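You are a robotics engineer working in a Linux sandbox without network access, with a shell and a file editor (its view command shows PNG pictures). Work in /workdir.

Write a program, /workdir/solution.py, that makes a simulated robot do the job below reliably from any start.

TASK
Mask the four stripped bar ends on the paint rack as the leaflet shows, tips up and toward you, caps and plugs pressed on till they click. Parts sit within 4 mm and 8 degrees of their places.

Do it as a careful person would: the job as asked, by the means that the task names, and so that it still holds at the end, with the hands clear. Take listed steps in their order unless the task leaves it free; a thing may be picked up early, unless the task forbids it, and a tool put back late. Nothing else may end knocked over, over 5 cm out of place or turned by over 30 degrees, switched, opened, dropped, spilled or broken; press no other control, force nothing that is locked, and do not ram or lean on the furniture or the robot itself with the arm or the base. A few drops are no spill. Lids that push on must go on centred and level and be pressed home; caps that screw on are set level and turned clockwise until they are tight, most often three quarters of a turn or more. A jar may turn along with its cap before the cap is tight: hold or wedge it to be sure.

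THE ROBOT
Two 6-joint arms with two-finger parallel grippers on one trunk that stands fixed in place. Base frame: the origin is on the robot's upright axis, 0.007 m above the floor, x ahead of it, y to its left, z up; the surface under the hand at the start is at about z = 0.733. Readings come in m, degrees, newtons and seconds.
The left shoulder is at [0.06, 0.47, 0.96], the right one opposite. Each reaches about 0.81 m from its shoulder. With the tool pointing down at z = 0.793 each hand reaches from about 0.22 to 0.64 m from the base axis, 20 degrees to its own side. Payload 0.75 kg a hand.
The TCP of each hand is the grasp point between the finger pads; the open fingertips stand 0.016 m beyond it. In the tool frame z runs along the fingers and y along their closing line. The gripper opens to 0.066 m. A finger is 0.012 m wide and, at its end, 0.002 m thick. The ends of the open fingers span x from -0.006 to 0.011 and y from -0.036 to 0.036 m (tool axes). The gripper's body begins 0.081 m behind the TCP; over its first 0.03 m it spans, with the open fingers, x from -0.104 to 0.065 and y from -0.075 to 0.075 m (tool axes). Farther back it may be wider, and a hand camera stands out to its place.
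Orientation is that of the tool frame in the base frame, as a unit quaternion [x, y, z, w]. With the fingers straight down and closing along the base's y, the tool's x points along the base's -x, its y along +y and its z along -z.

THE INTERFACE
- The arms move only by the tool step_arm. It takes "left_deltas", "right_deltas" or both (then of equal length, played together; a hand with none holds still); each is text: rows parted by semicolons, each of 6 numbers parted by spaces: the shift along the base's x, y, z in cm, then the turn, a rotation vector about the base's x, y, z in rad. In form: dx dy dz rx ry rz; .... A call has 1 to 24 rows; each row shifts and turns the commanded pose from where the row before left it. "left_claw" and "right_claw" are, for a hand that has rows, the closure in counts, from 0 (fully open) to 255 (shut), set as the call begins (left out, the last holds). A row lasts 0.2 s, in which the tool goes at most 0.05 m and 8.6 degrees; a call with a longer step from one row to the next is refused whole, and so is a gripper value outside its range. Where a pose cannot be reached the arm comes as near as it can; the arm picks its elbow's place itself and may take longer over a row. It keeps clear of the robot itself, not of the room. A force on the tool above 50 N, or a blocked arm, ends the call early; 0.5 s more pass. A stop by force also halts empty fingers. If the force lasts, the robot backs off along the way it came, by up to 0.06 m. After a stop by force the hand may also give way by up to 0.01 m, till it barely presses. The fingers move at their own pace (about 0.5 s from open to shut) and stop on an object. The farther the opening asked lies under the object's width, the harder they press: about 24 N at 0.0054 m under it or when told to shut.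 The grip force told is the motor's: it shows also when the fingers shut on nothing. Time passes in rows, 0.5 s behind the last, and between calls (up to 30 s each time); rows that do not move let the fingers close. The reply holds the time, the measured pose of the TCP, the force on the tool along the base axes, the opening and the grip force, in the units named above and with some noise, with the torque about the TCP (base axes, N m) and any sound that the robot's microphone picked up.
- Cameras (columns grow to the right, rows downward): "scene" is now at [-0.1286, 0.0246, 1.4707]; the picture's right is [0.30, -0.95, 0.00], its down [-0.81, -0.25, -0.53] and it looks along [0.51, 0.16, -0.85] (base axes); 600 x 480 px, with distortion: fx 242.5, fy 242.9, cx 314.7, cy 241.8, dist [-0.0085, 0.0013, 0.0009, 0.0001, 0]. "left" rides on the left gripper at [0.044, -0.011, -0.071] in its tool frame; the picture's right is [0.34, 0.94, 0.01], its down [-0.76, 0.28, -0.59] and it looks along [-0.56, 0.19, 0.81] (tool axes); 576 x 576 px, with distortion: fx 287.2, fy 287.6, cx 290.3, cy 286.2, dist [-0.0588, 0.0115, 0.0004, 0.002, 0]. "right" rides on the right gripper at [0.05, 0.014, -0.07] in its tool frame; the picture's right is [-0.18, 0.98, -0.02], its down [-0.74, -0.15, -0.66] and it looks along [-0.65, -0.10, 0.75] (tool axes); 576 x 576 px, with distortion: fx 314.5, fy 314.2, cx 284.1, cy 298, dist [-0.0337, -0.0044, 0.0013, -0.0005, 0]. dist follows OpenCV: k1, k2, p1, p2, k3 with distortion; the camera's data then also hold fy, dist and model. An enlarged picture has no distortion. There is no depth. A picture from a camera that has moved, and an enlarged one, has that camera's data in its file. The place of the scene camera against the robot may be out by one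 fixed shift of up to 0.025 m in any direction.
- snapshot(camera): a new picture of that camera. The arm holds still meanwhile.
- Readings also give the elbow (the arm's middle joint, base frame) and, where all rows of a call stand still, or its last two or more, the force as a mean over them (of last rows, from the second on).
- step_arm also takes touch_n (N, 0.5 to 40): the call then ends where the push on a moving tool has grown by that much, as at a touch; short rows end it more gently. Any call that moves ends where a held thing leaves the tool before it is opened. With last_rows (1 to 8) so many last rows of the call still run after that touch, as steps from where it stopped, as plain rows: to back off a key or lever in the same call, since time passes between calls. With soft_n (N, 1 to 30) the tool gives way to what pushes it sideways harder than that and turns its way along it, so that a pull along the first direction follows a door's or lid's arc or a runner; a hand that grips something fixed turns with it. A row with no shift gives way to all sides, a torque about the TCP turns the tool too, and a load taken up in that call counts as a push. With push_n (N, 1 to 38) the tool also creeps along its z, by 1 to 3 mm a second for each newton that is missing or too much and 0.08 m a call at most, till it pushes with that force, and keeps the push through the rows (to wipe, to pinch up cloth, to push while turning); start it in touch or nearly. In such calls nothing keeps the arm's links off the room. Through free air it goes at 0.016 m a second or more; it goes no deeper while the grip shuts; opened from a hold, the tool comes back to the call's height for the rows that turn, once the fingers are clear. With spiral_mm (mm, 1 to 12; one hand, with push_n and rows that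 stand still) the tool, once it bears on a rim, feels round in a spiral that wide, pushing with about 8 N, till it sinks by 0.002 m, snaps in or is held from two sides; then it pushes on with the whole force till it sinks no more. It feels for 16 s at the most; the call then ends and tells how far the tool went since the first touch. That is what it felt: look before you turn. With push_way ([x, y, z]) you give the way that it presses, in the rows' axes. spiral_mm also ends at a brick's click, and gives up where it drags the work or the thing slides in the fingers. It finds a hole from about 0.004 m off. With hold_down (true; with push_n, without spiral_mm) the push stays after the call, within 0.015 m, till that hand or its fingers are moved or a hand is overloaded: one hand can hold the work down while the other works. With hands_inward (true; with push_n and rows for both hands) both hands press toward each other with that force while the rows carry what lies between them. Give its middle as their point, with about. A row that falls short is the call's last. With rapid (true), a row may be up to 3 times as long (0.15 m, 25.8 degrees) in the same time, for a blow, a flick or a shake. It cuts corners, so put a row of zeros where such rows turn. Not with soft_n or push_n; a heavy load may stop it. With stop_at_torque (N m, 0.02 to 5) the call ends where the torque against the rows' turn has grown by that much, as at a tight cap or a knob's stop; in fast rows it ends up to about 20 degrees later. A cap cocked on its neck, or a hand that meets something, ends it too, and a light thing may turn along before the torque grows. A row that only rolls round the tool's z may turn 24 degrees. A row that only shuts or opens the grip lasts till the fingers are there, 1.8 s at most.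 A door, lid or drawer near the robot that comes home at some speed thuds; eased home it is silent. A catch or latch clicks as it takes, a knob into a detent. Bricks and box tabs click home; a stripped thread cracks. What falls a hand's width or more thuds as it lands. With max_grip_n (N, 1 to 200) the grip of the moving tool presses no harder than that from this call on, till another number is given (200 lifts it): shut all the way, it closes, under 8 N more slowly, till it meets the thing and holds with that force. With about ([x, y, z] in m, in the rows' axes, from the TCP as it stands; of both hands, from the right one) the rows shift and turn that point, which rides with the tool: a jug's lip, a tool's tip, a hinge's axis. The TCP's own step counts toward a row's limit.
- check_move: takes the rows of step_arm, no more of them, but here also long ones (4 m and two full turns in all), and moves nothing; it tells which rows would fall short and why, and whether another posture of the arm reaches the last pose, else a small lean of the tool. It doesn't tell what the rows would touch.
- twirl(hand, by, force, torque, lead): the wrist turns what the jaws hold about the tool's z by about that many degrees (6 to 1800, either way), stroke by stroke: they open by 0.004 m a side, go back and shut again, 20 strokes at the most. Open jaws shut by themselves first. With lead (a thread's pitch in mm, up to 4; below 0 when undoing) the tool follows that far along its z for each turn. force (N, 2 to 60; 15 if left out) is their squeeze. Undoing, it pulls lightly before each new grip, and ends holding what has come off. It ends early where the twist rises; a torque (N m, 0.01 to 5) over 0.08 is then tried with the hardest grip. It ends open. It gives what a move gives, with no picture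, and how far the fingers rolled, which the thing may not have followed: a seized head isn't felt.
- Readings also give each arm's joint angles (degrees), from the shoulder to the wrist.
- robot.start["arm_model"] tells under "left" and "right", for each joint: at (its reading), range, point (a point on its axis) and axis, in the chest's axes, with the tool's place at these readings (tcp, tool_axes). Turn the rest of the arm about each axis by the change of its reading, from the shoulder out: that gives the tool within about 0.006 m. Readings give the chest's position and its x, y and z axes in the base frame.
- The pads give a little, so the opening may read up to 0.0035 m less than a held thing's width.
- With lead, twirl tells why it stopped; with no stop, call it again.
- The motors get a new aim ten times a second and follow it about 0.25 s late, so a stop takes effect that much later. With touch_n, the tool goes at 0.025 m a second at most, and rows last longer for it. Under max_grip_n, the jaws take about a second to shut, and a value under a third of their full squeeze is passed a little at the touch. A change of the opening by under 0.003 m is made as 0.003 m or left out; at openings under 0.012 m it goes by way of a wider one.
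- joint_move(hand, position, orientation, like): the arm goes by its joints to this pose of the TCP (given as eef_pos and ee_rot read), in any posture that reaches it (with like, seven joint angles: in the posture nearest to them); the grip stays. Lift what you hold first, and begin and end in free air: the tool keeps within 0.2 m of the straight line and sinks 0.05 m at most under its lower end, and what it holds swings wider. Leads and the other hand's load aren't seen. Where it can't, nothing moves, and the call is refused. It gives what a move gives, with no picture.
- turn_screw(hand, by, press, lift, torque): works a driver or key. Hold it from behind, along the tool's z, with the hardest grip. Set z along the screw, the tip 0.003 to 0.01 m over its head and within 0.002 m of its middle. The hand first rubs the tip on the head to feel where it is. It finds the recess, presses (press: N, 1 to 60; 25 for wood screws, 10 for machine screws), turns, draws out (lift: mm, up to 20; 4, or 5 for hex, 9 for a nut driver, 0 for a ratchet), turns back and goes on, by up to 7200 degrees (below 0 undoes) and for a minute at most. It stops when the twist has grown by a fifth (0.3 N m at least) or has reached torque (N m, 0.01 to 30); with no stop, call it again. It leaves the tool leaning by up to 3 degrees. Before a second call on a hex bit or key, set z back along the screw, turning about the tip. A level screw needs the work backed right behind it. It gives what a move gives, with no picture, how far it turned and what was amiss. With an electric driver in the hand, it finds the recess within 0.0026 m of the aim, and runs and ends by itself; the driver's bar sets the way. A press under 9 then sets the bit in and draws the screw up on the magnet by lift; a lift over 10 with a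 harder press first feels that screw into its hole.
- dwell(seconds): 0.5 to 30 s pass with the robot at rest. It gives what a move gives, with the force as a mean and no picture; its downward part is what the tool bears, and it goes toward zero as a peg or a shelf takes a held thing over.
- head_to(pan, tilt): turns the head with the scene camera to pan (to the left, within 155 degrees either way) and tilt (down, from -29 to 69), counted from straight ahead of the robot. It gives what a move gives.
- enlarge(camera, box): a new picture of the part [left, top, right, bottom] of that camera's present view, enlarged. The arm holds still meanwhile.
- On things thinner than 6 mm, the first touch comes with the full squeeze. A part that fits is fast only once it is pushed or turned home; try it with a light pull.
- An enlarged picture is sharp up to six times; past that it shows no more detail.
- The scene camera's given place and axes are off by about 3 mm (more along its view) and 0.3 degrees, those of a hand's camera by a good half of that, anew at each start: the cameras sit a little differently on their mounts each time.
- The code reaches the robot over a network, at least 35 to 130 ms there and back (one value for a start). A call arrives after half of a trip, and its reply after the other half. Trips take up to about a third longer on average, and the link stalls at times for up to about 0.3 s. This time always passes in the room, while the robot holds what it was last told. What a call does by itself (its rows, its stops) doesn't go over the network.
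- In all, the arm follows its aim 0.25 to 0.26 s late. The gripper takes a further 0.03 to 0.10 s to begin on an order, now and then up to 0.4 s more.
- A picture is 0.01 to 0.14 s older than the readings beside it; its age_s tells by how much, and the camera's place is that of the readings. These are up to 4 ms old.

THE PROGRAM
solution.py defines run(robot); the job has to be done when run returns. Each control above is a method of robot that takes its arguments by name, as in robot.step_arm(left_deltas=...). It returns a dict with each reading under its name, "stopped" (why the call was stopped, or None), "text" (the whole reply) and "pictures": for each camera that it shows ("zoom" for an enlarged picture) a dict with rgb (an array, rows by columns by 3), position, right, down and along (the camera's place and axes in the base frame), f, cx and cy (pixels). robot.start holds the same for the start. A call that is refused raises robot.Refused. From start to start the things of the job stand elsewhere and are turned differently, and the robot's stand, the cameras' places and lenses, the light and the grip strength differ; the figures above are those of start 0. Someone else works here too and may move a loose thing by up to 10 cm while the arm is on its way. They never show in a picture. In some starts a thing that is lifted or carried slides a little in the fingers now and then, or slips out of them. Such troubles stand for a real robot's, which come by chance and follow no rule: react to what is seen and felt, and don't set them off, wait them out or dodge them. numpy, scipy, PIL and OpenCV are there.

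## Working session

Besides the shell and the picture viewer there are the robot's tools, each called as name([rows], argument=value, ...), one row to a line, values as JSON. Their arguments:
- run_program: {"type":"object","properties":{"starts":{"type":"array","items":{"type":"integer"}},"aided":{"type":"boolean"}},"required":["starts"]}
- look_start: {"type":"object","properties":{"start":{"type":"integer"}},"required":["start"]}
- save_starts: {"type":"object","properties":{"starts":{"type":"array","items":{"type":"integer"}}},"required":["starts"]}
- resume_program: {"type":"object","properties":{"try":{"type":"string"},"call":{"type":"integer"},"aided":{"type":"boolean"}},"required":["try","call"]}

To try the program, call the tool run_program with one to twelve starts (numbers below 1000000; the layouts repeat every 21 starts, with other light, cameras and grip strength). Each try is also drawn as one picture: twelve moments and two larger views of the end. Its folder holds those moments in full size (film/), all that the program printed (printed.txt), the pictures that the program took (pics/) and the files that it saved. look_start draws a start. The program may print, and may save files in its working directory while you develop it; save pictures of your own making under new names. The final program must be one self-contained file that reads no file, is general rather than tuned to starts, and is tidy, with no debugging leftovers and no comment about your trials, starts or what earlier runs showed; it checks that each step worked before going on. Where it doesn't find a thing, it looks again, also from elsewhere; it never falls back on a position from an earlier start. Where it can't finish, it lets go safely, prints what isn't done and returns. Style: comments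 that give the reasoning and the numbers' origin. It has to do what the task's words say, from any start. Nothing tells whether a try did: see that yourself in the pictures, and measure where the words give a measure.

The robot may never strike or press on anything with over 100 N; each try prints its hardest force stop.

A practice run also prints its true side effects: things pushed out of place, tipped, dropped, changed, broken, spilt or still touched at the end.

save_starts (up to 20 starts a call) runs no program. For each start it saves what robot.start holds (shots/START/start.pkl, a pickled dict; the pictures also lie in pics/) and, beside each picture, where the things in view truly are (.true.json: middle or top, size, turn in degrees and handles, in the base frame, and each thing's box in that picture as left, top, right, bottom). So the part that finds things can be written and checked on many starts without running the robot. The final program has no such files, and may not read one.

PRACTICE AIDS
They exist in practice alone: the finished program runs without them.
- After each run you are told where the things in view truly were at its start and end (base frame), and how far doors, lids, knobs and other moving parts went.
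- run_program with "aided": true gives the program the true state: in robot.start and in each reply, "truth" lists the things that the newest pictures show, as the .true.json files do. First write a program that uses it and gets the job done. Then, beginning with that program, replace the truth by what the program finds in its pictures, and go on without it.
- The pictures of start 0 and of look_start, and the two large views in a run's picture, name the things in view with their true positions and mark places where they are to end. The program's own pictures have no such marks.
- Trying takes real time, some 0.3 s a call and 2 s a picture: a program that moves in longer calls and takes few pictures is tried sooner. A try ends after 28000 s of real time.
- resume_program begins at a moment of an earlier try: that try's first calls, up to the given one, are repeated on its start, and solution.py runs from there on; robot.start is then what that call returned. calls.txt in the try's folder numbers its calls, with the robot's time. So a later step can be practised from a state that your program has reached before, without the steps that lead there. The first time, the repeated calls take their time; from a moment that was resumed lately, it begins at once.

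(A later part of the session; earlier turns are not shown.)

```bash
cd /workdir && cat src/g_plan.py
```

```text
# ---------------------------------------------------------------- planning

class Clutter:
    """All that is on the table besides the job's things, as an upper bound on its height."""
    CELL = 4  # mm

    def __init__(self, world, picture):
        view = TopView(world, picture)
        size = (view.SIZE[1] // self.CELL, view.SIZE[0] // self.CELL)
        light = np.log(cv2.resize(view.rgb, size, interpolation=cv2.INTER_AREA) + 8.0)
        covered = cv2.erode(cv2.resize(view.covered, size), np.ones((3, 3))) > 0
        # Most of the middle is bare table. Shadows dim it, but hardly change its tint.
        light -= np.median(light[35:110, 60:-60].reshape(-1, 3), 0)
        brightness = light.mean(2)
        bare = (np.linalg.norm(light - brightness[..., None], axis=2) < .1) & (brightness > -.8) & (brightness < .5)
        ours = np.zeros(bare.shape, np.uint8)
        for thing in world.known():
            pixels = view.pixels(world.skin(thing.shape, world.pose(thing))) / self.CELL
            ours[tuple(np.clip(pixels, 0, np.subtract(size, 1)).astype(int).T[::-1])] = 1
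        bare = np.uint8(bare & covered) | cv2.dilate(ours, np.ones((7, 7)))
        self.bare = cv2.morphologyEx(cv2.morphologyEx(bare, cv2.MORPH_CLOSE, np.ones((3, 3))),
                                     cv2.MORPH_OPEN, np.ones((3, 3)))
        # Nothing stands before the table's near edge. Elsewhere a thing can be only as tall
        # as the column over its place shows no bare table behind it.
        taken = np.uint8((self.bare == 0) & (np.maximum.accumulate(self.bare, 0) > 0) & covered)
        nadir = (view.eye[:2] - view.CORNER)[::-1] / MM / self.CELL
        column, self.height = taken.copy(), np.zeros(bare.shape, np.float32)
        for height in np.arange(.01, .3, .01):
            self.height[column > 0] = height
            zoom = view.magnification(height)
            column &= cv2.warpAffine(taken, np.c_[np.eye(2) * zoom, nadir * (1 - zoom)], size,
                                     flags=cv2.INTER_NEAREST | cv2.WARP_INVERSE_MAP, borderValue=1)
        self.height = cv2.dilate(self.height, np.ones((5, 5)))

    def cells(self, points):
        cells = (points[:, :2] - TopView.CORNER) / MM / self.CELL
        return tuple(np.clip(cells, 0, np.subtract(self.bare.shape, 1)).astype(int).T)


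def hull_points(corners, spacing):
    """Points about that far apart all over the convex hull of the corners."""
    points = []
    for a, b, c in corners[ConvexHull(corners).simplices]:
        u, v = np.meshgrid(*(steps(0, 1, spacing / 2 / np.linalg.norm(edge)) for edge in (b - a, c - a)))
        inside = u + v <= 1
        points.append(a + np.outer(u[inside], b - a) + np.outer(v[inside], c - a))
    points = np.vstack([corners] + points)
    return points[np.unique(np.round(points / spacing), axis=0, return_index=True)[1]]


def box_points(box, spacing):
    return hull_points(np.array([(x, y, z) for x in box[0] for y in box[1] for z in box[2]]), spacing)


FINGER_POINTS = hull_points(FINGER_CORNERS, 7 * MM)
BODY_POINTS = np.vstack([box_points(box, 14 * MM) for box in HAND_BOXES])
CAMERA_POINTS = box_points(MM * np.array([(-16, 15), (-11, 11), (-24, 4)]), 8 * MM)  # round its lens


def body_points(world, side):
    return np.vstack([BODY_POINTS, CAMERA_POINTS + world.mounts[side][:3, 3]])


def finger_points(opening):
    finger = FINGER_POINTS + EY * opening / 2
    return np.vstack([finger, finger * [1, -1, 1]])


# For each kind, in mm: the width where it is gripped, and the heights between which the fingertips stay.
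WIDTH = {"spindle": 21.1, "collar": 6.0, "bar": 21.6, "cap": 32.1, "plug": 21.7}
GRIP_BAND = {"spindle": (38, 62), "collar": (3.3, 5.3), "cap": (4, 12), "plug": (STEM + 3, 23)}
PAD = np.array([3.5, 0, 10]) * MM  # the middle of the pads' ends in the tool frame
TIP_CORNERS = np.array([[-2.5, 0, 15.7], [10, 0, 15.7]]) * MM
PLAY = 5 * MM                      # each open finger's distance from the part
HOVER = 45 * MM                    # the fingers are clear of any part this far back from its grip

# Ways to have the fingers at a part: its poses in the tool frame (n x 4 x 4), their costs and openings.
Ways = namedtuple("Ways", "held costs openings")


def tool_turn(pitch, spin=0, roll=0):
    return rot(EX * roll * DEG) @ rot(EZ * spin * DEG) @ rot(EY * (180 - pitch) * DEG)


def round_grasps(kind, scale):
    """The pads close across the body, and the tool leans by a pitch about their line.

    The rack lies beyond the reach of an upright tool, so parts are taken at the lean they go on
    with. The steep pitches are for parts that lie on their side or their top.
    """
    low, high = np.array(GRIP_BAND[kind]) * scale * MM
    # A shallow grip helps where room is short. The shallowest reaches over the rack to what is right behind it.
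    for pitch, shallow in [*product(range(-56, 57, 8), (0, 1)), *product(range(28, 57, 4), (1.6,))]:
        R = tool_turn(pitch)
        height = low + shallow * .45 * (high - low) - ((TIP_CORNERS - PAD) @ R[2]).min()
        grip, cost = np.array([shallow * pitch / 24 * MM, 0, height]), .6 * (pitch / 45) ** 2 + shallow ** 2
        if kind == "plug":  # at a pitch of -24 the camera looks along the plug, which then hides the tube's mouth
            cost += (max(26 - abs(pitch + 24), 0) / 8) ** 2
        if kind == "collar":
            # The rubber ring is taken by its wall, to stay round. Only a fingertip's lower corner reaches it.
            back = (R @ [6 * MM * np.clip(pitch / 45, -1, 1), 0, 5.7 * MM])[0]
            yield from ((grip + (-back, wall * scale * MM, 0), R, cost) for wall in (-13, 13))
        else:
            yield grip, R, cost
    for pitch, sign in product((72, 90, 108, 124, 132), () if kind == "collar" else (1, -1)):
        R = tool_turn(pitch * sign)
        yield EZ * (high - ((TIP_CORNERS - PAD) @ R[2]).max() if pitch > 120 else (low + high) / 2), R, 1


def bar_grasps(scale):
    """The pads close across the level tube, best at the centre of gravity, 50 mm from the ring's axis.

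    The rolls past 45 degrees are for a bar end that lies on its side or its back.
    """
    upright = product((36, 50, 62), (0, 180), range(-32, 33, 8), range(-48, 49, 8))
    fallen = product((50,), (0, 180), (-150, -120, -90, -75, -60, 60, 75, 90, 120, 150, 180), range(-40, 41, 20))
    for x, spin, roll, pitch in [*upright, *fallen]:
        R, up = tool_turn(pitch, spin, roll), rot(EX * roll * DEG)[:, 2]
        sky = rot(EX * round(roll / 90) * 90 * DEG)[:, 2]
        # The lower fingertip has to clear the table, and both have to reach past the tube's middle.
        lowest = ((TUBE_HEIGHT if sky[2] > .5 else 14) * scale * MM + ((TIP_CORNERS - PAD) @ R.T @ sky).min()
                  - abs(R[:, 1] @ sky) * (TUBE_RADIUS * scale * MM + PLAY + 2 * MM))
        rise = max(0, 3 * MM - lowest) / (up @ sky)
        past = -((TIP_CORNERS - PAD) @ R.T @ up).min() - rise
        if past > 2 * MM:
            # Leaning over the bar's tip, the camera looks into its mouth and misses the ring and the spindle.
            blind = (max(pitch - 16, 0) / 9) ** 2 if spin else 0
            cost = (.4 * (np.arccos(min(up @ sky, 1)) / (20 * DEG)) ** 2 + .5 * (pitch / 45) ** 2 + blind
                    + .6 * (x != 50) + max(0, 2 - past / (2.5 * MM)))
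            yield np.array([x, 0, TUBE_HEIGHT]) * scale * MM + up * rise, R, cost


def grasps(kind, scale):
    grips, turns, costs = zip(*(bar_grasps(scale) if kind == "bar" else round_grasps(kind, scale)))
    held = [inverse(frame(grip - R @ PAD, R)) for grip, R in zip(grips, turns)]
    # Each grasp comes twice: where room is short the fingers open just over half as far.
    openings = WIDTH[kind] * scale * MM + 2 * PLAY * np.repeat([1, .55], len(held))
    return Ways(np.array(held + held), np.r_[costs, np.add(costs, 2.5)], openings)


def presses(kind, scale):
    """The fingertips' outer corners bear on the middle of a cap, or astride the spindle on a collar."""
    height, opening = (CAP_HEIGHT, 6) if kind == "cap" else (COLLAR_HEIGHT, 26)
    pitches = np.arange(16, 57, 8)
    held = [inverse(frame(EZ * height * scale * MM - R @ TIP_CORNERS[1], R)) for R in map(tool_turn, pitches)]
    return Ways(np.array(held), (pitches / 35) ** 2, np.full(len(held), opening * scale * MM))


def posture_cost(q, spare=1):
    """Keeps away from a stretched elbow and a straight wrist, where small moves go badly."""
    elbow, wrist = q[..., 2] / DEG, abs(q[..., 4]) / DEG
    cost = ((np.maximum(60 - elbow, 0) / 18) ** 2 + (np.maximum(elbow - 140, 0) / 15) ** 2
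            + (np.maximum(30 - wrist, 0) / 15) ** 2 + .1 * q[..., 3] ** 2 + .05 * q[..., 5] ** 2)
    margin = spare * np.array([8, 1, 8, 8, 8, 8]) * DEG
    fine = ((q > JOINT_LOW + margin) & (q < JOINT_HIGH - margin)).all(-1) & (elbow > 22 + 6 * spare) & (wrist > 5 + 5 * spare)
    return np.where(fine, cost, np.inf)


class Room:
    """What the hand has to keep clear of: the table, the clutter, the things and the parts planned as (kind, seat)."""

    def __init__(self, world, clutter, without=(), planned=()):
        self.world, self.clutter = world, clutter
        bodies = [(thing.shape, world.pose(thing)) for thing in world.known() if thing not in without and not thing.hand]
        bodies += [(SHAPES[kind], world.seat(kind, number)) for kind, number in planned]
        self.points = np.vstack([world.skin(shape, pose) for shape, pose in bodies])
        self.tree = cKDTree(self.points, balanced_tree=False, compact_nodes=True)
        self.top = self.points[:, 2].max()

    def gaps(self, points):
        """Each point's distance from the table and the things, up to 25 mm."""
        gaps = np.minimum(points[:, 2] - self.world.table, .025)
        low = points[:, 2] < self.top + .025
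        gaps[low] = np.minimum(gaps[low], self.tree.query(points[low], distance_upper_bound=.025)[0])
        return gaps

    def in_clutter(self, points):
        """How deep the points reach under the clutter's greatest possible height."""
        height = self.clutter.height[self.clutter.cells(points)]
        return (height - (points[:, 2] - self.world.table))[height > 0].max(initial=0)

    def hand_cost(self, side, tool, opening, way_out):
        """What it costs to have the open hand there and along its way out."""
        hand = np.vstack([finger_points(opening), body_points(self.world, side)])
        tips = np.tile(hand[:, 2] > -25 * MM, 3)
        points = np.vstack([apply(tool, hand) + way_out * part for part in (0, .35, 1)])
        gaps = self.gaps(points)
        # The fingertips are placed to about 1 mm; the rest is known and modelled less well.
        tip_gap, other_gap, depth = gaps[tips].min() - 1.2 * MM, gaps[~tips].min() - 4 * MM, self.in_clutter(points)
        if min(tip_gap, other_gap) < 0:
            return np.inf
        return np.exp(-tip_gap / (1.5 * MM)) + 3 * np.exp(-other_gap / (4 * MM)) + (depth > 0) * (3 + depth / .01)


def way_up(tools):
    """From a grip to where the hand hovers: as straight up as it can while the part is between the pads."""
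    closing = tools[..., :3, 1]
    return unit(EZ - closing * closing[..., 2:]) * HOVER


def way_off(world, kind, seat):
    """From a seat back to where the part hangs 18 mm clear of it."""
    return seat[:3, 2] * (TRAVEL[kind] * world.scale + 18) * MM


def let_go_at(world, kind):
    """How far short of home a part is let go. A collar has a finger in it, and slides down by itself."""
    return (TRAVEL[kind] * world.scale - 2.6) * MM if kind == "collar" else 0


class Station:
    """All the ways in which one arm could be at a part in one pose: costs per way and spin.

    The clearance of a way is worked out only when it looks the best one.
    """
    GUESS = .5  # what the clearance costs where there is fair room

    def __init__(self, room, side, planner, pose, way_out):
        self.room, self.side, self.openings = room, side, planner.ways.openings
        self.poses = pose @ planner.spins
        self.tools = self.poses @ np.linalg.inv(planner.ways.held)[:, None]
        self.ways_out = way_up(self.tools) if way_out is None else way_out + np.zeros(self.tools.shape[:2] + (3,))
        back = self.tools.copy()
        back[..., :3, 3] += self.ways_out
        q = arm_joints(side, self.tools)
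        q_back = arm_joints(side, back, q[..., 3])
        self.cost = (posture_cost(q) + posture_cost(q_back)) / 2 + self.GUESS
        # The wrist must not swing through its straight position on the way, nor the tool point upward.
        self.cost[(abs(q - q_back).max(-1) > 50 * DEG) | (q[..., 4] * q_back[..., 4] < 0) | (back[..., 2, 2] > 0)] = np.inf
        if planner.kind == "plug" and way_out is not None:
            # Only with level fingers does the camera see a tube's mouth past the neighbouring tubes.
            self.cost += (self.tools[..., 2, 1] / .2) ** 4
        self.checked = ~np.isfinite(self.cost)

    def check(self, way):
        """Work out the clearance of this way's best spin; False if that was done before."""
        entry = way, self.cost[way].argmin()
        if self.checked[entry]:
            return False
        cost = self.room.hand_cost(self.side, self.tools[entry], self.openings[way], self.ways_out[entry])
        self.cost[entry] += max(cost - self.GUESS, 0)
        self.checked[entry] = True
        return True

    def pose(self, way):
        return self.poses[self.cost[way].argmin()]


# One carry: the part's pose in the tool, and its poses (with the spin that suits the arm) at both ends.
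Carry = namedtuple("Carry", "cost side held opening start end", defaults=5 * [None])
NO_CARRY = Carry(np.inf)


class Planner:
    """Finds carries for the parts of one kind."""

    def __init__(self, world, kind, ways, sides=SIDES):
        self.kind, self.ways, self.sides = kind, ways, sides
        self.spins = np.array([frame(R=rot(EZ * spin * DEG)) for spin in ([0] if kind == "bar" else range(0, 360, 6))])
        own, self.costs = cKDTree(SHAPES[kind].skin * world.scale), []
        for side in sides:  # the gripper's body and camera have to stay 6 mm from the part itself
            gaps = [own.query(apply(inverse(held), body_points(world, side)), distance_upper_bound=6 * MM)[0].min()
                    for held in ways.held]
            self.costs.append(np.where(np.isfinite(gaps), np.inf, ways.costs))

    def shun(self, carry):
        """A carry has failed, so the ways within 10 degrees of its own become dearer."""
        like = np.sum(self.ways.held[:, :3, :3] * carry.held[:3, :3], (1, 2)) > 1 + 2 * np.cos(10 * DEG)
        self.costs[self.sides.index(carry.side)] += like

    def stations(self, room, pose, way_out=None):
        return [Station(room, side, self, pose, way_out) for side in self.sides]

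    def seat_stations(self, room, number):
        world = room.world
        seat = world.seat(self.kind, number)
        # The last 2 mm of a collar's way are left out, as its inner finger comes close over the spindle.
        early = seat[:3, 2] * (let_go_at(world, self.kind) + 2.1 * MM * (self.kind == "collar"))
        return self.stations(room, shifted(seat, early), way_off(world, self.kind, seat) - early)

    def totals(self, *stops):
        return np.array([costs + sum(station.cost.min(1) for station in stations)
                         for costs, *stations in zip(self.costs, *stops)])

    def carry(self, *stops):
        """The cheapest arm and way that serve one or two stops, each given by its stations."""
        while True:
            totals = self.totals(*stops)
            arm, way = np.unravel_index(totals.argmin(), totals.shape)
            if not np.isfinite(totals[arm, way]):
                return NO_CARRY
            if not any(stop[arm].check(way) for stop in stops):
                return Carry(totals[arm, way], self.sides[arm], self.ways.held[way], self.ways.openings[way],
                             stops[0][arm].pose(way), stops[-1][arm].pose(way))

    def spots(self, room, poses):
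        """Free places on the table for these resting poses, as (cost of the crowding, stations)."""
        world, clutter = room.world, room.clutter
        free = clutter.bare.copy()
        free[clutter.cells(room.points)] = 0
        space = cv2.distanceTransform(free, cv2.DIST_L2, 5) * clutter.CELL * MM
        places = np.array(list(product(np.arange(.25, .56, .01), np.arange(-.42, .43, .01), [world.table])))
        for pose in poses:
            footprint = world.skin(SHAPES[self.kind], pose)[::25]
            gaps = space[clutter.cells((places[:, None] + footprint).reshape(-1, 3))].reshape(len(places), -1).min(1)
            while gaps.max() > .012:  # the roomiest place, then the roomiest that is well away from it
                place = places[gaps.argmax()]
                yield 3 * np.exp(-gaps.max() / .025), self.stations(room, shifted(pose, place))
                gaps[np.linalg.norm(places - place, axis=1) < .025 * len(poses) ** .5] = 0

    def to_table(self, room, poses, starts=None, ends=None):
        """The best carry from `starts` to a free spot. Its cost includes that of going on to `ends`."""
        starts, ends = ([stations] if stations else [] for stations in (starts, ends))
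        hopes = [(crowding + self.totals(*starts, spot).min() + self.totals(spot, *ends).min(), crowding, spot)
                 for crowding, spot in self.spots(room, poses)]
        best = NO_CARRY
        for tried, (hope, crowding, spot) in enumerate(sorted(hopes, key=lambda entry: entry[0])):
            if hope >= best.cost or tried >= (15 if best.side else 60):
                break
            first = self.carry(*starts, spot)
            cost = first.cost + crowding + (self.carry(spot, *ends).cost if first.side else 0)
            if cost < best.cost:
                best = first._replace(cost=cost)
        return best


def upright_poses(kind):
    return [standing(kind, np.zeros(3), yaw * DEG) for yaw in (range(90, 271, 30) if kind == "bar" else [0])]


def halfway_poses(world, kind):
    """How a part can be left if the hand can't turn it upright at once.

    A round one is laid on its side. A bar end, let go a little tilted and raised, rocks onto its ring.
    """
    poses = [pose for down in ON_SIDE[kind] for pose in lying(world, kind, np.zeros(3), down, 45)]
    tilted = [shifted(pose, EZ * 9 * MM) @ frame(R=rot(EX * roll * DEG)) for pose in upright_poses(kind) for roll in (-14, 14)]
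    return [tilted, poses] if kind == "bar" else [poses]


class Schedule:
    """Decides which part goes where next."""
    DETOUR = 2.0  # what setting a part down and taking it anew costs beyond the two carries

    def __init__(self, world, clutter):
        self.world, self.clutter = world, clutter
        self.planners = {kind: Planner(world, kind, grasps(kind, world.scale)) for kind in ORDER}

    def room(self, without=(), done=()):
        """The room without some things, and with all seats of some kinds filled."""
        return Room(self.world, self.clutter, without, [(kind, n) for kind in done for n in self.world.open_seats(kind)])

    def relay(self, part, starts, ends):
        """The best carry to a free spot from which the part can go on, or at least be turned further."""
        planner, room, up = self.planners[part.kind], self.room([part], ORDER), self.world.pose(part)[2, 2]
        choices = [(upright_poses(part.kind), ends)]
        choices += [(poses, onward) for poses in halfway_poses(self.world, part.kind) for onward in (ends, None)
                    if poses and poses[0][2, 2] > up + .3]
        carries = (planner.to_table(room, poses, starts, onward) for poses, onward in choices)
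        return next((carry for carry in carries if carry.side), NO_CARRY)

    def rescue(self, kind):
        """A part that those of this kind will shut in once they are mounted, and its carry to a free spot."""
        world, stage = self.world, ORDER.index(kind)
        coming = self.room(world.known(), [kind])
        for later, planner in list(self.planners.items())[stage:]:
            gone = [thing for other in ORDER[:ORDER.index(later) + 1] for thing in world.loose(other)]
            then = self.room(gone, [kind])
            parts = sorted(world.loose(later), key=lambda part: world.pose(part)[1, 3])
            for part, number in zip(parts, world.open_seats(later)):
                cost = planner.carry(planner.stations(then, world.pose(part))).cost
                if kind == "bar" != later:  # the bar ends will overhang the table
                    column = world.skin(part.shape, world.pose(part))[::9, None] + np.outer(steps(.02, .1, .01), EZ)
                    cost += 5 * (coming.gaps(column.reshape(-1, 3)).min() < 12 * MM)
                if cost > 3.5 and (later != kind or len(parts) > 1):
                    starts = planner.stations(self.room([part]), world.pose(part))
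                    if planner.carry(starts).cost < cost - 1.5:
                        yield part, starts, number

    def next_carry(self, kind):
        """The part to move next, its carry, and the seat that it goes to (None: to the table)."""
        world, planner, hurry = self.world, self.planners[kind], {}
        for part, starts, number in self.rescue(kind):
            hurry[part] = 10
            if part.kind != kind:
                room = self.room([part], ORDER[:ORDER.index(part.kind)])
                carry = self.relay(part, starts, self.planners[part.kind].seat_stations(room, number))
                if carry.side:
                    return part, carry, None
        parts, numbers = world.loose(kind), world.open_seats(kind)
        room = self.room()
        starts = {part: planner.stations(self.room([part]), world.pose(part)) for part in parts}
        ends = {number: planner.seat_stations(room, number) for number in numbers}
        for number in numbers:  # a seat that its neighbours will crowd comes first
            last = Room(world, self.clutter, parts, [(kind, other) for other in numbers if other != number])
            hurry[number] = (min(planner.carry(planner.seat_stations(last, number)).cost, 20)
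                             - min(planner.carry(ends[number]).cost, 20))
        direct = {(part, number): planner.carry(starts[part], ends[number]) for part in parts for number in numbers}
        pairs = min((list(zip(parts, order)) for order in permutations(numbers)),
                    key=lambda pairs: sum(min(direct[pair].cost, 9) for pair in pairs))
        pairs.sort(key=lambda pair: .1 * min(direct[pair].cost, 9) - hurry.get(pair[0], 0) - hurry[pair[1]])
        for part, number in pairs + list(direct):
            carry = direct[part, number]
            if carry.cost > 6:
                relay = self.relay(part, starts[part], ends[number])
                if relay.cost + self.DETOUR < carry.cost:
                    return part, relay, None
            if carry.side:
                return part, carry, number
        raise Mishap("there is no way to carry a %s to its place" % kind)


def raised(side, q, lift):
    """The joints that put the tool this much higher, drawn in where the arm would get too straight."""
    tool = shifted(arm_pose(side, q)[0], EZ * lift)
    wrist = tool[:3, 3] - HAND * tool[:3, 2] - SHOULDERS[side]
    reach = max(.58, np.linalg.norm(wrist - EZ * lift))
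    beyond = max(0, np.hypot(*wrist[:2]) - np.sqrt(reach ** 2 - wrist[2] ** 2))
    return arm_joints(side, shifted(tool, -beyond * unit(wrist * [1, 1, 0])), q[3])


def joint_line(a, b):
    """Rows from a to b (without a), each at most about 4 cm at the tool and 7 degrees in a joint."""
    n = int(max(abs(b - a)[:3].max() * .6 / .04, abs(b - a).max() / (7 * DEG))) + 1
    return list(np.linspace(a, b, n + 1)[1:])


def route(room, side, start, goal, hand):
    """Joint rows from start to goal that arch over all in the way; hand holds its points and its load's."""
    def rows_through(corners):
        return np.array(corners[:1] + [q for a, b in zip(corners, corners[1:]) for q in joint_line(a, b)])

    def gap_at(rows):
        points = np.vstack([apply(arm_pose(side, q)[0], hand) for q in rows])
        return room.gaps(points).min() - room.in_clutter(points)

    def roomiest(choices, wanted):
        """The first of these lists of corners whose path keeps the wanted gap, or else the one that comes nearest."""
        best = -np.inf, choices[0]
        for corners in choices:
            if best[0] < wanted and ((corners > JOINT_LOW) & (corners < JOINT_HIGH)).all():
                rows = rows_through(corners)
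                gap = gap_at(np.vstack(np.linspace(rows[:-1], rows[1:], 4)[1:]))
                best = max(best, (gap, corners), key=lambda entry: entry[0])
        return best[1]

    def way_out(q):
        """Where something hangs over the hand, it first backs out along the tool, or level, or toward the robot."""
        tool = arm_pose(side, q)[0]
        backs = [arm_joints(side, shifted(tool, -length * unit(way)), q[3])
                 for length in (.03, .06) for way in (tool[:3, 2], tool[:3, 2] * [1, 1, 0], EX)]
        choices = [[q]] + [[q, back] for back in backs if np.isfinite(back).all()]
        return roomiest([corners + [raised(side, corners[-1], .06)] for corners in choices],
                        min(.012, gap_at([q]) - 2 * MM))[:-1]

    first, last = way_out(start), way_out(goal)[::-1]
    heights = [arm_pose(side, q)[0][2, 3] for q in (first[-1], last[0])]
    arches = [[raised(side, q, level - height) for q, height in zip((first[-1], last[0]), heights) if level > height + .005]
              for level in [min(heights), *(max(heights) + np.arange(0, .16, .03))]]
    corners = roomiest([first + arch + last for arch in arches], min(.02, gap_at([start, goal]) - 2 * MM))
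    return eased(rows_through(corners))[1:]
```

```bash
cd /workdir && cat src/a_base.py | sed -n 1,114p; cat src/c_robot.py; cat dev/expB.py
```

```text
from collections import Counter, namedtuple
from contextlib import suppress
from itertools import combinations, permutations, product

import cv2
import numpy as np
from scipy.linalg import block_diag
from scipy.spatial import ConvexHull, cKDTree
from scipy.spatial.transform import Rotation

MM = 1e-3
DEG = np.pi / 180
EX, EY, EZ = np.eye(3)


class Mishap(Exception):
    """A step did not go as planned; the job takes stock and tries again."""


# ---------------------------------------------------------------- geometry

def unit(v):
    return v / np.maximum(np.linalg.norm(v, axis=-1, keepdims=True), 1e-12)


def rot(vector):
    """Rotation matrix of a rotation vector."""
    return cv2.Rodrigues(np.array(vector, float))[0]


def rotvec(R):
    """Rotation vector of a rotation matrix."""
    return cv2.Rodrigues(np.ascontiguousarray(R[:3, :3]))[0].ravel()


def skew(v):
    return np.array([[0, -v[2], v[1]], [v[2], 0, -v[0]], [-v[1], v[0], 0]])


def frame(p=(0, 0, 0), R=np.eye(3)):
    T = np.eye(4)
    T[:3, :3], T[:3, 3] = R, p
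    return T


def inverse(T):
    return frame(-T[:3, :3].T @ T[:3, 3], T[:3, :3].T)


def apply(T, points):
    return points @ T[:3, :3].T + T[:3, 3]


def shifted(T, shift):
    return frame(T[:3, 3] + shift, T[:3, :3])


def nudged(T, twist):
    """T shifted by twist[:3] and turned about its own origin by twist[3:]."""
    return frame(T[:3, 3] + twist[:3], rot(twist[3:]) @ T[:3, :3])


def spun(pose, like):
    """The pose turned about its own z to be as near to `like` as it can."""
    y = unit(np.cross(pose[:3, 2], like[:3, 0]))
    return frame(pose[:3, 3], np.c_[np.cross(y, pose[:3, 2]), y, pose[:3, 2]])


def twist_between(A, B):
    """The twist that nudges A into B."""
    return np.concatenate([B[:3, 3] - A[:3, 3], rotvec(B[:3, :3] @ A[:3, :3].T)])


def lever(arm):
    """Carries a twist over to a point that lies `arm` away."""
    L = np.eye(6)
    L[:3, 3:] = -skew(arm)
    return L


def both(R):
    """Turns a twist's two halves by R."""
    B = np.zeros((6, 6))
    B[:3, :3] = B[3:, 3:] = R[:3, :3]
    return B


def spread(mm, degrees):
    """Covariance of a twist from its standard deviations."""
    return np.diag(np.r_[np.ones(3) * mm * MM, np.ones(3) * degrees * DEG] ** 2)


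def steps(first, last, longest):
    """Evenly spaced values from first to last, no farther apart than `longest`."""
    return np.linspace(first, last, int(abs(last - first) / longest) + 2)


def eased(path):
    """The path with its last step slowed down, so that nothing swings past its end."""
    return list(path[:-1]) + [path[-2] + (path[-1] - path[-2]) * part for part in (.6, .9, 1)]


def heading(v):
    return np.arctan2(v[..., 1], v[..., 0])


def angle_between(a, b):
    return np.arccos(np.clip(unit(a) @ unit(b), -1, 1))


def wrapped(angle):
    return (angle + np.pi) % (2 * np.pi) - np.pi


# ---------------------------------------------------------------- the robot's body

# Link lengths and ranges are those of robot.start["arm_model"]. Of the seven readings the third
# never moves, and the left arm counts three of the others the other way round.
SIDES = ("left", "right")
SHOULDERS = {"left": np.array([.06, .47, .96]), "right": np.array([.06, -.47, .96])}
MIRROR = {"left": np.array([-1, 1, 1, -1, 1, -1]), "right": np.ones(6)}
UPPER_ARM, FOREARM, HAND = np.array([.0595, 0, .3]), .3, .2
JOINT_LOW = np.array([-175, -104, 2, -175, -105, -175]) * DEG
JOINT_HIGH = np.array([175, 70, 178, 175, 126, 175]) * DEG
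WIDEST = .066


def arm_pose(side, q):
    """The tool's pose at these joint angles, and its twist per joint (6 x 6)."""
    waist = rot(EZ * q[0])
    elbow = SHOULDERS[side] + waist @ rot(EY * q[1]) @ UPPER_ARM
    forearm = waist @ rot(EY * (q[1] + q[2])) @ rot(EZ * q[3])
    wrist = elbow + FOREARM * forearm[:, 2]
    R = forearm @ rot(EY * q[4]) @ rot(EZ * q[5])
    tcp = wrist + HAND * R[:, 2]
    axes = np.array([EZ, waist[:, 1], waist[:, 1], forearm[:, 2], forearm[:, 1], R[:, 2]])
    points = np.array([SHOULDERS[side], SHOULDERS[side], elbow, wrist, wrist, wrist])
    return frame(tcp, R), np.c_[np.cross(axes, tcp - points), axes].T


def arm_joints(side, tools, roll_near=0.0):
    """Joint angles (..., 6) for tool poses (..., 4, 4), elbow up; nan where out of reach.

    Of the wrist's two solutions, this is the one whose forearm roll is nearer to roll_near.
    """
    wrist = tools[..., :3, 3] - HAND * tools[..., :3, 2] - SHOULDERS[side]
    waist, out, up = heading(wrist), np.hypot(wrist[..., 0], wrist[..., 1]), wrist[..., 2]
    upper, crank = np.linalg.norm(UPPER_ARM), np.arctan2(UPPER_ARM[0], UPPER_ARM[2])
    cos = (out ** 2 + up ** 2 - upper ** 2 - FOREARM ** 2) / (2 * upper * FOREARM)
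    bend = np.arccos(np.where(abs(cos) < 1, cos, np.nan))
    pitch = np.arctan2(out, up) - np.arctan2(FOREARM * np.sin(bend), upper + FOREARM * cos) + bend
    cw, sw, cp, sp = np.cos(waist), np.sin(waist), np.cos(pitch), np.sin(pitch)
    forearm = np.stack([cw * cp, sw * cp, -sp, -sw, cw, 0 * cw, cw * sp, sw * sp, cp], -1)
    M = forearm.reshape(np.shape(waist) + (3, 3)) @ tools[..., :3, :3]
    sign = np.where(M[..., 0, 2] * np.cos(roll_near) + M[..., 1, 2] * np.sin(roll_near) < 0, -1, 1)
    return np.stack([waist, pitch - bend - crank, bend + crank,
                     np.arctan2(sign * M[..., 1, 2], sign * M[..., 0, 2]),
                     sign * np.arccos(np.clip(M[..., 2, 2], -1, 1)),
                     np.arctan2(sign * M[..., 2, 1], -sign * M[..., 2, 0])], -1)


def refined_joints(side, q, tool):
    """Joint readings come in tenths of a degree, a mm at the tool; the tool's pose is told finer."""
    T, J = arm_pose(side, q)
    weight = 1 / np.repeat([.1 * MM, .1 * DEG], 3)
    A = J * weight[:, None]
    return q + np.linalg.solve(A.T @ A + np.eye(6) / (.1 * DEG) ** 2, A.T @ (weight * twist_between(T, tool)))


def read_joints(reply, side):
    q = np.array(reply[side + "_joint angles"])[[0, 1, 3, 4, 5, 6]] * DEG * MIRROR[side]
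    tool = frame(reply[side + "_eef_pos"], Rotation.from_quat(reply[side + "_ee_rot"]).as_matrix())
    return refined_joints(side, q, tool)


# One finger as a convex body, in mm in the tool frame, with y counted from its pad. This and the
# boxes of the hand (x, y and z ranges) were read off pictures of one hand taken by the other.
FINGER_CORNERS = MM * np.array([(x, y, z) for z, xs, ys in (
    (15.7, (-2.5, 10), (0, 2)), (-35, (-20, 20), (5, 25)), (-55, (-26, 31), (7, 28)), (-75, (-19, 22), (7, 28)))
    for x in xs for y in ys])
FINGER = ConvexHull(FINGER_CORNERS)
HAND_BOXES = MM * np.array([
    [(-36, 31), (-77, 77), (-110, -75)],    # finger rail
    [(-60, 35), (-35, 35), (-200, -110)],   # motor and wrist
    [(-113, -60), (-25, 25), (-138, -93)],  # unused camera on the back of the hand
])


def behind_fingers(opening, eye, points):
    """Which points the two fingers hide from the eye (tool frame)."""
    pad = EY * opening / 2
    return (behind_hull(FINGER.equations, eye - pad, points - pad)
            | behind_hull(FINGER.equations, eye * [1, -1, 1] - pad, points * [1, -1, 1] - pad))


LIFT,FLAT=[3.5]*4,.28
def experiment(J):
    W=J.world;lifts=iter(LIFT)
    def slide_on(arm,thing,number,home,point,axis):
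        lift=next(lifts)*MM;travel=TRAVEL['plug']*W.scale*MM;out=[];snd=Arm.send;h0=apply(home,point);X=-unit(axis*[1,1,0]);snaps=W.snaps[number]
        def send(*a,**k):
            try: snd(*a,**k)
            finally: d=(apply(arm.tool,point)-h0)/MM;out.append('%.1f/%.1f%s'%(d@X,d[2],str(arm.reply.get('heard') or '').upper()))
        Arm.send=send
        J.slide(arm,home,point,axis,travel,travel-4*MM,1);out.append('|');home=shifted(home,EZ*lift)
        J.slide(arm,home,point,axis,travel,1*MM,0);out.append('|')
        if W.snaps[number]==snaps: arm.bear_on(arm.correction(home,point,axis,MM,MM)[1],-unit(axis*[1,1,FLAT]),point,(1.5,3,4.5,6,8,10,12,15))
        Arm.send=snd;print(arm.side,number,lift,*out);return True
    J.slide_on=slide_on
    while W.open_seats('plug'): J.move_next('plug')
    print([W.clicks_owed(n) for n in range(4)],dict(W.pops))
```

```bash
cd /workdir && cat dev/trace.py; grep -n "def \|^class " src/d_picture.py; sed -n '/^# mm\|^PIN\|^RACK\|^TRAVEL\|^SPINDLE\|^COLLAR\|^RING\|^CAP\|^TUBE\|^ORDER\|^CLICK/p' src/b_shape.py
```

```text
# ================================================================ development tracing
import pickle as _pk, time as _tm, traceback as _tb
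np.set_printoptions(suppress=True, linewidth=220)
class _D: n=0; job=None; depth=0; clock=0; log=[]
def say(*a): print('%4d %6.1f '%(_D.n,_D.clock)+'  '*_D.depth,*a,file=open('say.txt','a'))
def _nm(t): return '%s%d'%(t.kind,(t.slot.start-56)//6%4)
def _tw(t): return '%s %s'%((t[:3]/MM).round(1),(t[3:]/DEG).round(1))
def _s(a):
    if isinstance(a,Thing): return _nm(a)
    if isinstance(a,Arm): return a.side
    if isinstance(a,Carry): return 'carry(%s %.1f pitch %.0f from %s to %s)'%(a.side,a.cost,np.degrees(np.arctan2(-a.held[0,2],-a.held[2,2])),a.start[:3,3].round(3),a.end[:3,3].round(3)) if a.side else 'none'
    if isinstance(a,(tuple,list)): return '('+','.join(_s(x) for x in a)+')'
    if isinstance(a,np.ndarray): return str(a[:3,3].round(4)) if a.shape==(4,4) else str(a.round(3)) if a.size<7 else '..'
    if isinstance(a,float): return '%.4g'%a
    if isinstance(a,(Picture,dict)): return '.'
    return str(a)
class _Robot:
    def __init__(s,r): s._r=r; s.start=r.start; s.Refused=r.Refused
    def __getattr__(s,name):
        def f(**k):
            r=getattr(s._r,name)(**k);_D.n+=1;_D.clock=r.get('clock',_D.clock);_D.log.append((name,k,{a:b for a,b in r.items() if a not in('pictures','truth')}))
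            if 'truth' in r: _D.truth=r['truth']
            if name=='step_arm':
                ex=[l for l in r['text'].split('\n') if not l.startswith(('left_','right_','clock','chest','head','truth')) and 'joints allow a turn' not in l and 'stops so far' not in l]
                if ex or r['stopped']: say('!!',r['stopped'],ex)
            return r
        return f
def _wrap(cls,name,after=None,quiet=False):
    if not hasattr(cls,name): return
    f=getattr(cls,name)
    def g(self,*a,**k):
        if not quiet: say(name,*[_s(x) for x in a])
        _D.depth+=not quiet;n0=_D.n;t0=_tm.process_time()
        try: r=f(self,*a,**k)
        except Mishap as e:
            if not hasattr(e,'said'): e.said=1;say('MISHAP',e)
            raise
        finally: _D.depth-=not quiet
        if after: after(self,r,a,k,_D.n-n0,_tm.process_time()-t0)
        return r
    setattr(cls,name,g)
def _overlay(W,p,seen,tag=''):
    im=(255*(p.rgb/255.)**.75).astype(np.uint8)
    for t in W.known():
        if any(c[0] is t for c in p.covers):
            for u in p.outline(t.shape,W.expected(p,t)[0],t)[1]: cv2.circle(im,tuple(int(a) for a in u*16),10 if p.camera=='scene' else 18,(0,255,0) if t in seen else (255,0,255),-1,cv2.LINE_AA,4)
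    cv2.imwrite('o%04d%s.jpg'%(_D.n,tag),im[:,:,::-1],[cv2.IMWRITE_JPEG_QUALITY,88])
_obs=World.observe
def _observe(W,p,things,*a,**k):
    x0=W.x.copy();seen=_obs(W,p,things,*a,**k);miss=[_nm(t) for t in things if t not in seen and W.in_view(p,t) is not None]
    say('see',p.camera,' '.join('%s:%.0f/%.0f'%(_nm(t),s.quality*100,(s.misfit(W.expected(p,t)[0])**2).sum()) for t,s in seen.items()),'MISS '+','.join(miss) if miss else '',*(['wob',_tw(W.x[W.WOBBLE[p.camera]])] if p.camera!='scene' else []),*['| %s moved %s'%(_nm(t),_tw((W.x-x0)[t.slot])) for t in seen if t.hand or np.abs((W.x-x0)[t.slot][:3]).max()>.7*MM and _D.n>45])
    _overlay(W,p,seen);return seen
World.observe=_observe
def _F(a): return 'F %s w %.1f/%.1f'%(np.array(a.reply[a.side+'_ft_force']),a.opening/MM,a.reply[a.side+'_gripper_force'])
_wrap(Arm,'settle',lambda s,r,a,k,n,t:say('settle',n,_tw(twist_between(a[0],s.tool)),'q',(s.q/DEG).round()),True)
_wrap(Arm,'line',lambda s,r,a,k,n,t:say('line',a[0][:3,3].round(4),_tw(twist_between(a[0],s.tool)),_F(s)),True)
_wrap(Arm,'grip',lambda s,r,a,k,n,t:say('grip %.1f'%(a[0]/MM),_F(s)),True)
_wrap(Job,'travel',lambda s,r,a,k,n,t:say('travel',a[0].side,a[1][:3,3].round(3),_tw(twist_between(a[1],a[0].tool)),'q',(a[0].q/DEG).round(),'cpu %.1f'%t),True)
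_wrap(Job,'inspect',lambda s,r,a,k,n,t:say('inspect',_nm(a[1]),'proud %.1f'%(s.world.proud(a[1])/MM),'home',a[1].home,'owed',s.world.clicks_owed(a[1].seat),'skew',[round(float(s.world.skew(b)/DEG),1) for b in s.world.known('bar') if b.seat==a[1].seat]),True)
_wrap(World,'sight',lambda s,r,a,k,n,t:say('sight',_nm(a[1]),r and 'q %.2f #%d/%d'%(r.quality,r.choice,len(a[2])),r and _tw(both(s.pose(a[1]).T)@twist_between(s.pose(a[1]),s.from_picture(a[0],r.pose)))) or setattr(_D,'pic',a[0]),True)
_wrap(Job,'look_at_held',lambda s,r,a,k,n,t:say('held',_nm(a[1]),_tw(s.world.x[a[1].slot]),'w %.1f'%(a[0].opening/MM)),True)
def _trail(name,fmt):
    cls=Job if hasattr(Job,name) else Arm;f=getattr(cls,name)
    def g(self,*a,**k):
        arm=a[0] if cls is Job else self;out=[];snd=arm.send
        def send(*b,**kk):
            try: snd(*b,**kk)
            finally: out.append(fmt(arm,a))
        arm.send=send
        try: return f(self,*a,**k)
        finally: del arm.send;say(name,' '.join(out))
    setattr(cls,name,g)
def _off(arm,home,point,axis): d=(apply(arm.tool,point)-apply(home,point))/MM;return '%.1f/%.1f'%(d@axis,np.linalg.norm(d-(d@axis)*axis))
_trail('slide',lambda arm,a:_off(arm,*a[1:4])+'*'*int(arm.strain.any()))
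_trail('bear_on',lambda arm,a:_off(arm,arm_pose(arm.side,a[0])[0],a[2],-a[1])+':%.0fN'%(-np.array(arm.reply[arm.side+'_ft_force'])@a[1]))
for _n in('pick','free_hands','search_by_hand','put_away','drag','set_down','mount','press','get_to_know','overview','take_stock','reseat','remount','clear_way'): _wrap(Job,_n)
_wrap(Schedule,'next_carry',lambda s,r,a,k,n,t:say('PLAN',_s(r),'cpu %.1f'%t),True)
_wrap(Job,'get_to_know',lambda s,r,a,k,n,t:say('known',len(s.world.known()),'off',(s.world.x[:12]/DEG).round(2),'sd',(np.sqrt(np.diag(s.world.P))[:12]/DEG).round(2),'z %.4f k %.4f'%(s.world.table,s.world.scale)) or cv2.imwrite('clutter.png',np.vstack([s.clutter.bare[::-1,::-1]*255,np.uint8(np.sqrt(s.clutter.height[::-1,::-1]/.3)*255)])),True)
_init=Job.__init__
def _ji(s,r): _D.job=s;_init(s,r)
Job.__init__=_ji
def _snap(J):
    W=J.world;return dict(n=_D.n,x=W.x.copy(),P=W.P.copy(),mounts=W.mounts,joints=dict(W.joints),opening=dict(W.opening),last=dict(W.last_look),snd=(W.at_pin,W.snaps,W.pops),things=[{k:v for k,v in t.__dict__.items() if k!='shape'} for t in W.things],clutter=J.clutter.__dict__,wide={k:v for k,v in J.wide.__dict__.items() if k not in('rgb','smooth','covers')},arms={h:dict({k:v for k,v in a.__dict__.items() if k not in('robot','world','reply','lens','send')},lens={k:(np.zeros((576,576,0)) if k=='rgb' else v) for k,v in a.lens.items()}) for h,a in J.arms.items()},clock=_D.clock)
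class _Lazy:
    def __init__(s,J): s.J=J
    def __getattr__(s,n): s.J.schedule=Schedule(s.J.world,s.J.clutter);return getattr(s.J.schedule,n)
def _restore(S,robot):
    J=Job.__new__(Job);W=World.__new__(World);_D.job=J;J.robot=robot;J.world=W;W.x,W.P,W.mounts,W.joints,W.opening,W.last_look=[S[k] for k in('x','P','mounts','joints','opening','last')];W.things=[];W.at_pin,W.snaps,W.pops=S.get('snd',(None,Counter(),Counter()))
    for d in S['things']: t=Thing(d['kind'],d['slot']);t.__dict__.update(d);W.things.append(t)
    W.rack,W.holder=W.things[:2];J.clutter=Clutter.__new__(Clutter);J.clutter.__dict__.update(S['clutter']);J.wide=Picture.__new__(Picture);J.wide.__dict__.update(S['wide']);J.arms={}
    for h in SIDES:
        class R: start=dict(robot.start if robot else {},pictures={h:S['arms'][h]['lens']})
        a=J.arms[h]=Arm(R,W,h);a.robot=robot;a.__dict__.update(S['arms'][h])
    J.tries=Counter();J.setbacks=0;J.schedule=_Lazy(J)
    _D.n=S['n'];return J
_nc=Schedule.next_carry
def _next(S,*a,**k):
    if _D.job.robot: _pk.dump(_snap(_D.job),open('s%04d.pkl'%_D.n,'wb'))
    return _nc(S,*a,**k)
Schedule.next_carry=_next
_route=route
def route(room,side,start,goal,hand):
    rows=_route(room,side,start,goal,hand);R=np.array([start]+rows);P=np.vstack([apply(arm_pose(side,q)[0],hand) for q in np.vstack(np.linspace(R[:-1],R[1:],4)[1:])]);g=room.gaps(P).min();c=room.in_clutter(P)
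    if g<.006 or c>0: say('!! TIGHT %.1f clutter %.0f'%(g/MM,c/MM))
    return rows
_run=run
def run(robot):
    _pk.dump(dict(robot.start),open('start.pkl','wb'));robot=_Robot(robot);t0=_tm.time()
    try:
        if RESUME:
            cv2.setNumThreads(1);J=_restore(_pk.load(open(RESUME,'rb')),robot);J.world.read(robot.start);experiment(J) if 'experiment' in globals() else (J.work(),J.finish())
        else: _run(robot)
    except Exception: say(_tb.format_exc());print(_tb.format_exc()[-300:])
    finally:
        if _D.job and _D.job.clutter: _pk.dump(_snap(_D.job),open('s%04d.pkl'%_D.n,'wb'))
        _pk.dump(_D.log,open('log.pkl','wb'));say('END cpu %.0f real %.0f'%(_tm.process_time(),_tm.time()-t0))
3:def edge_field(image):
17:def sample(image, pixels):
24:def peaks(scores, floor, apart):
31:def told_pose(data):
37:class Picture:
41:    def __init__(self, camera, data):
51:    def project(self, points):
54:    def inside(self, pixels, border=4):
57:    def shows(self, points, owner=None):
67:    def outline(self, shape, pose, owner=None):
76:    def shift_scores(self, pixels, normals, reach, pixels_per_mm):
96:    def nearest_edges(self, pixels, normals, reach, width):
111:    def fit(self, shape, pose, freedom, owner=None):
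137:    def best_fit(self, shape, poses, reach, freedom, owner=None, tries=3):
155:class Sighting:
158:    def __init__(self, pose, information, pull, quality, count, middle):
173:    def misfit(self, pose):
RACK_HALF, RACK_HEIGHT, PIN_PITCH, PIN_HEIGHT = (31.1, 122.2), 15.5, 60.8, 26.3
CAP_HEIGHT, CAP_DEPTH, PLUG_HEIGHT, STEM, HOLDER_HEIGHT, PLUG_PITCH = 15.7, 8.3, 26.4, 10.7, 14.0, 45.1
TUBE_RADIUS, TUBE_HEIGHT, BEND_START, BEND_RADIUS, BEND, TIP_LENGTH = 10.8, 11.6, 68.5, 39.0, 40 * DEG, 25.0
ORDER = ("spindle", "collar", "bar", "cap", "plug")  # the leaflet's steps 2 to 6
CLICKING = ("cap", "plug")
TRAVEL = {"spindle": PIN_HEIGHT - 1.5, "collar": SPINDLE_HEIGHT - SHOULDER, "cap": CAP_DEPTH, "plug": STEM,
```

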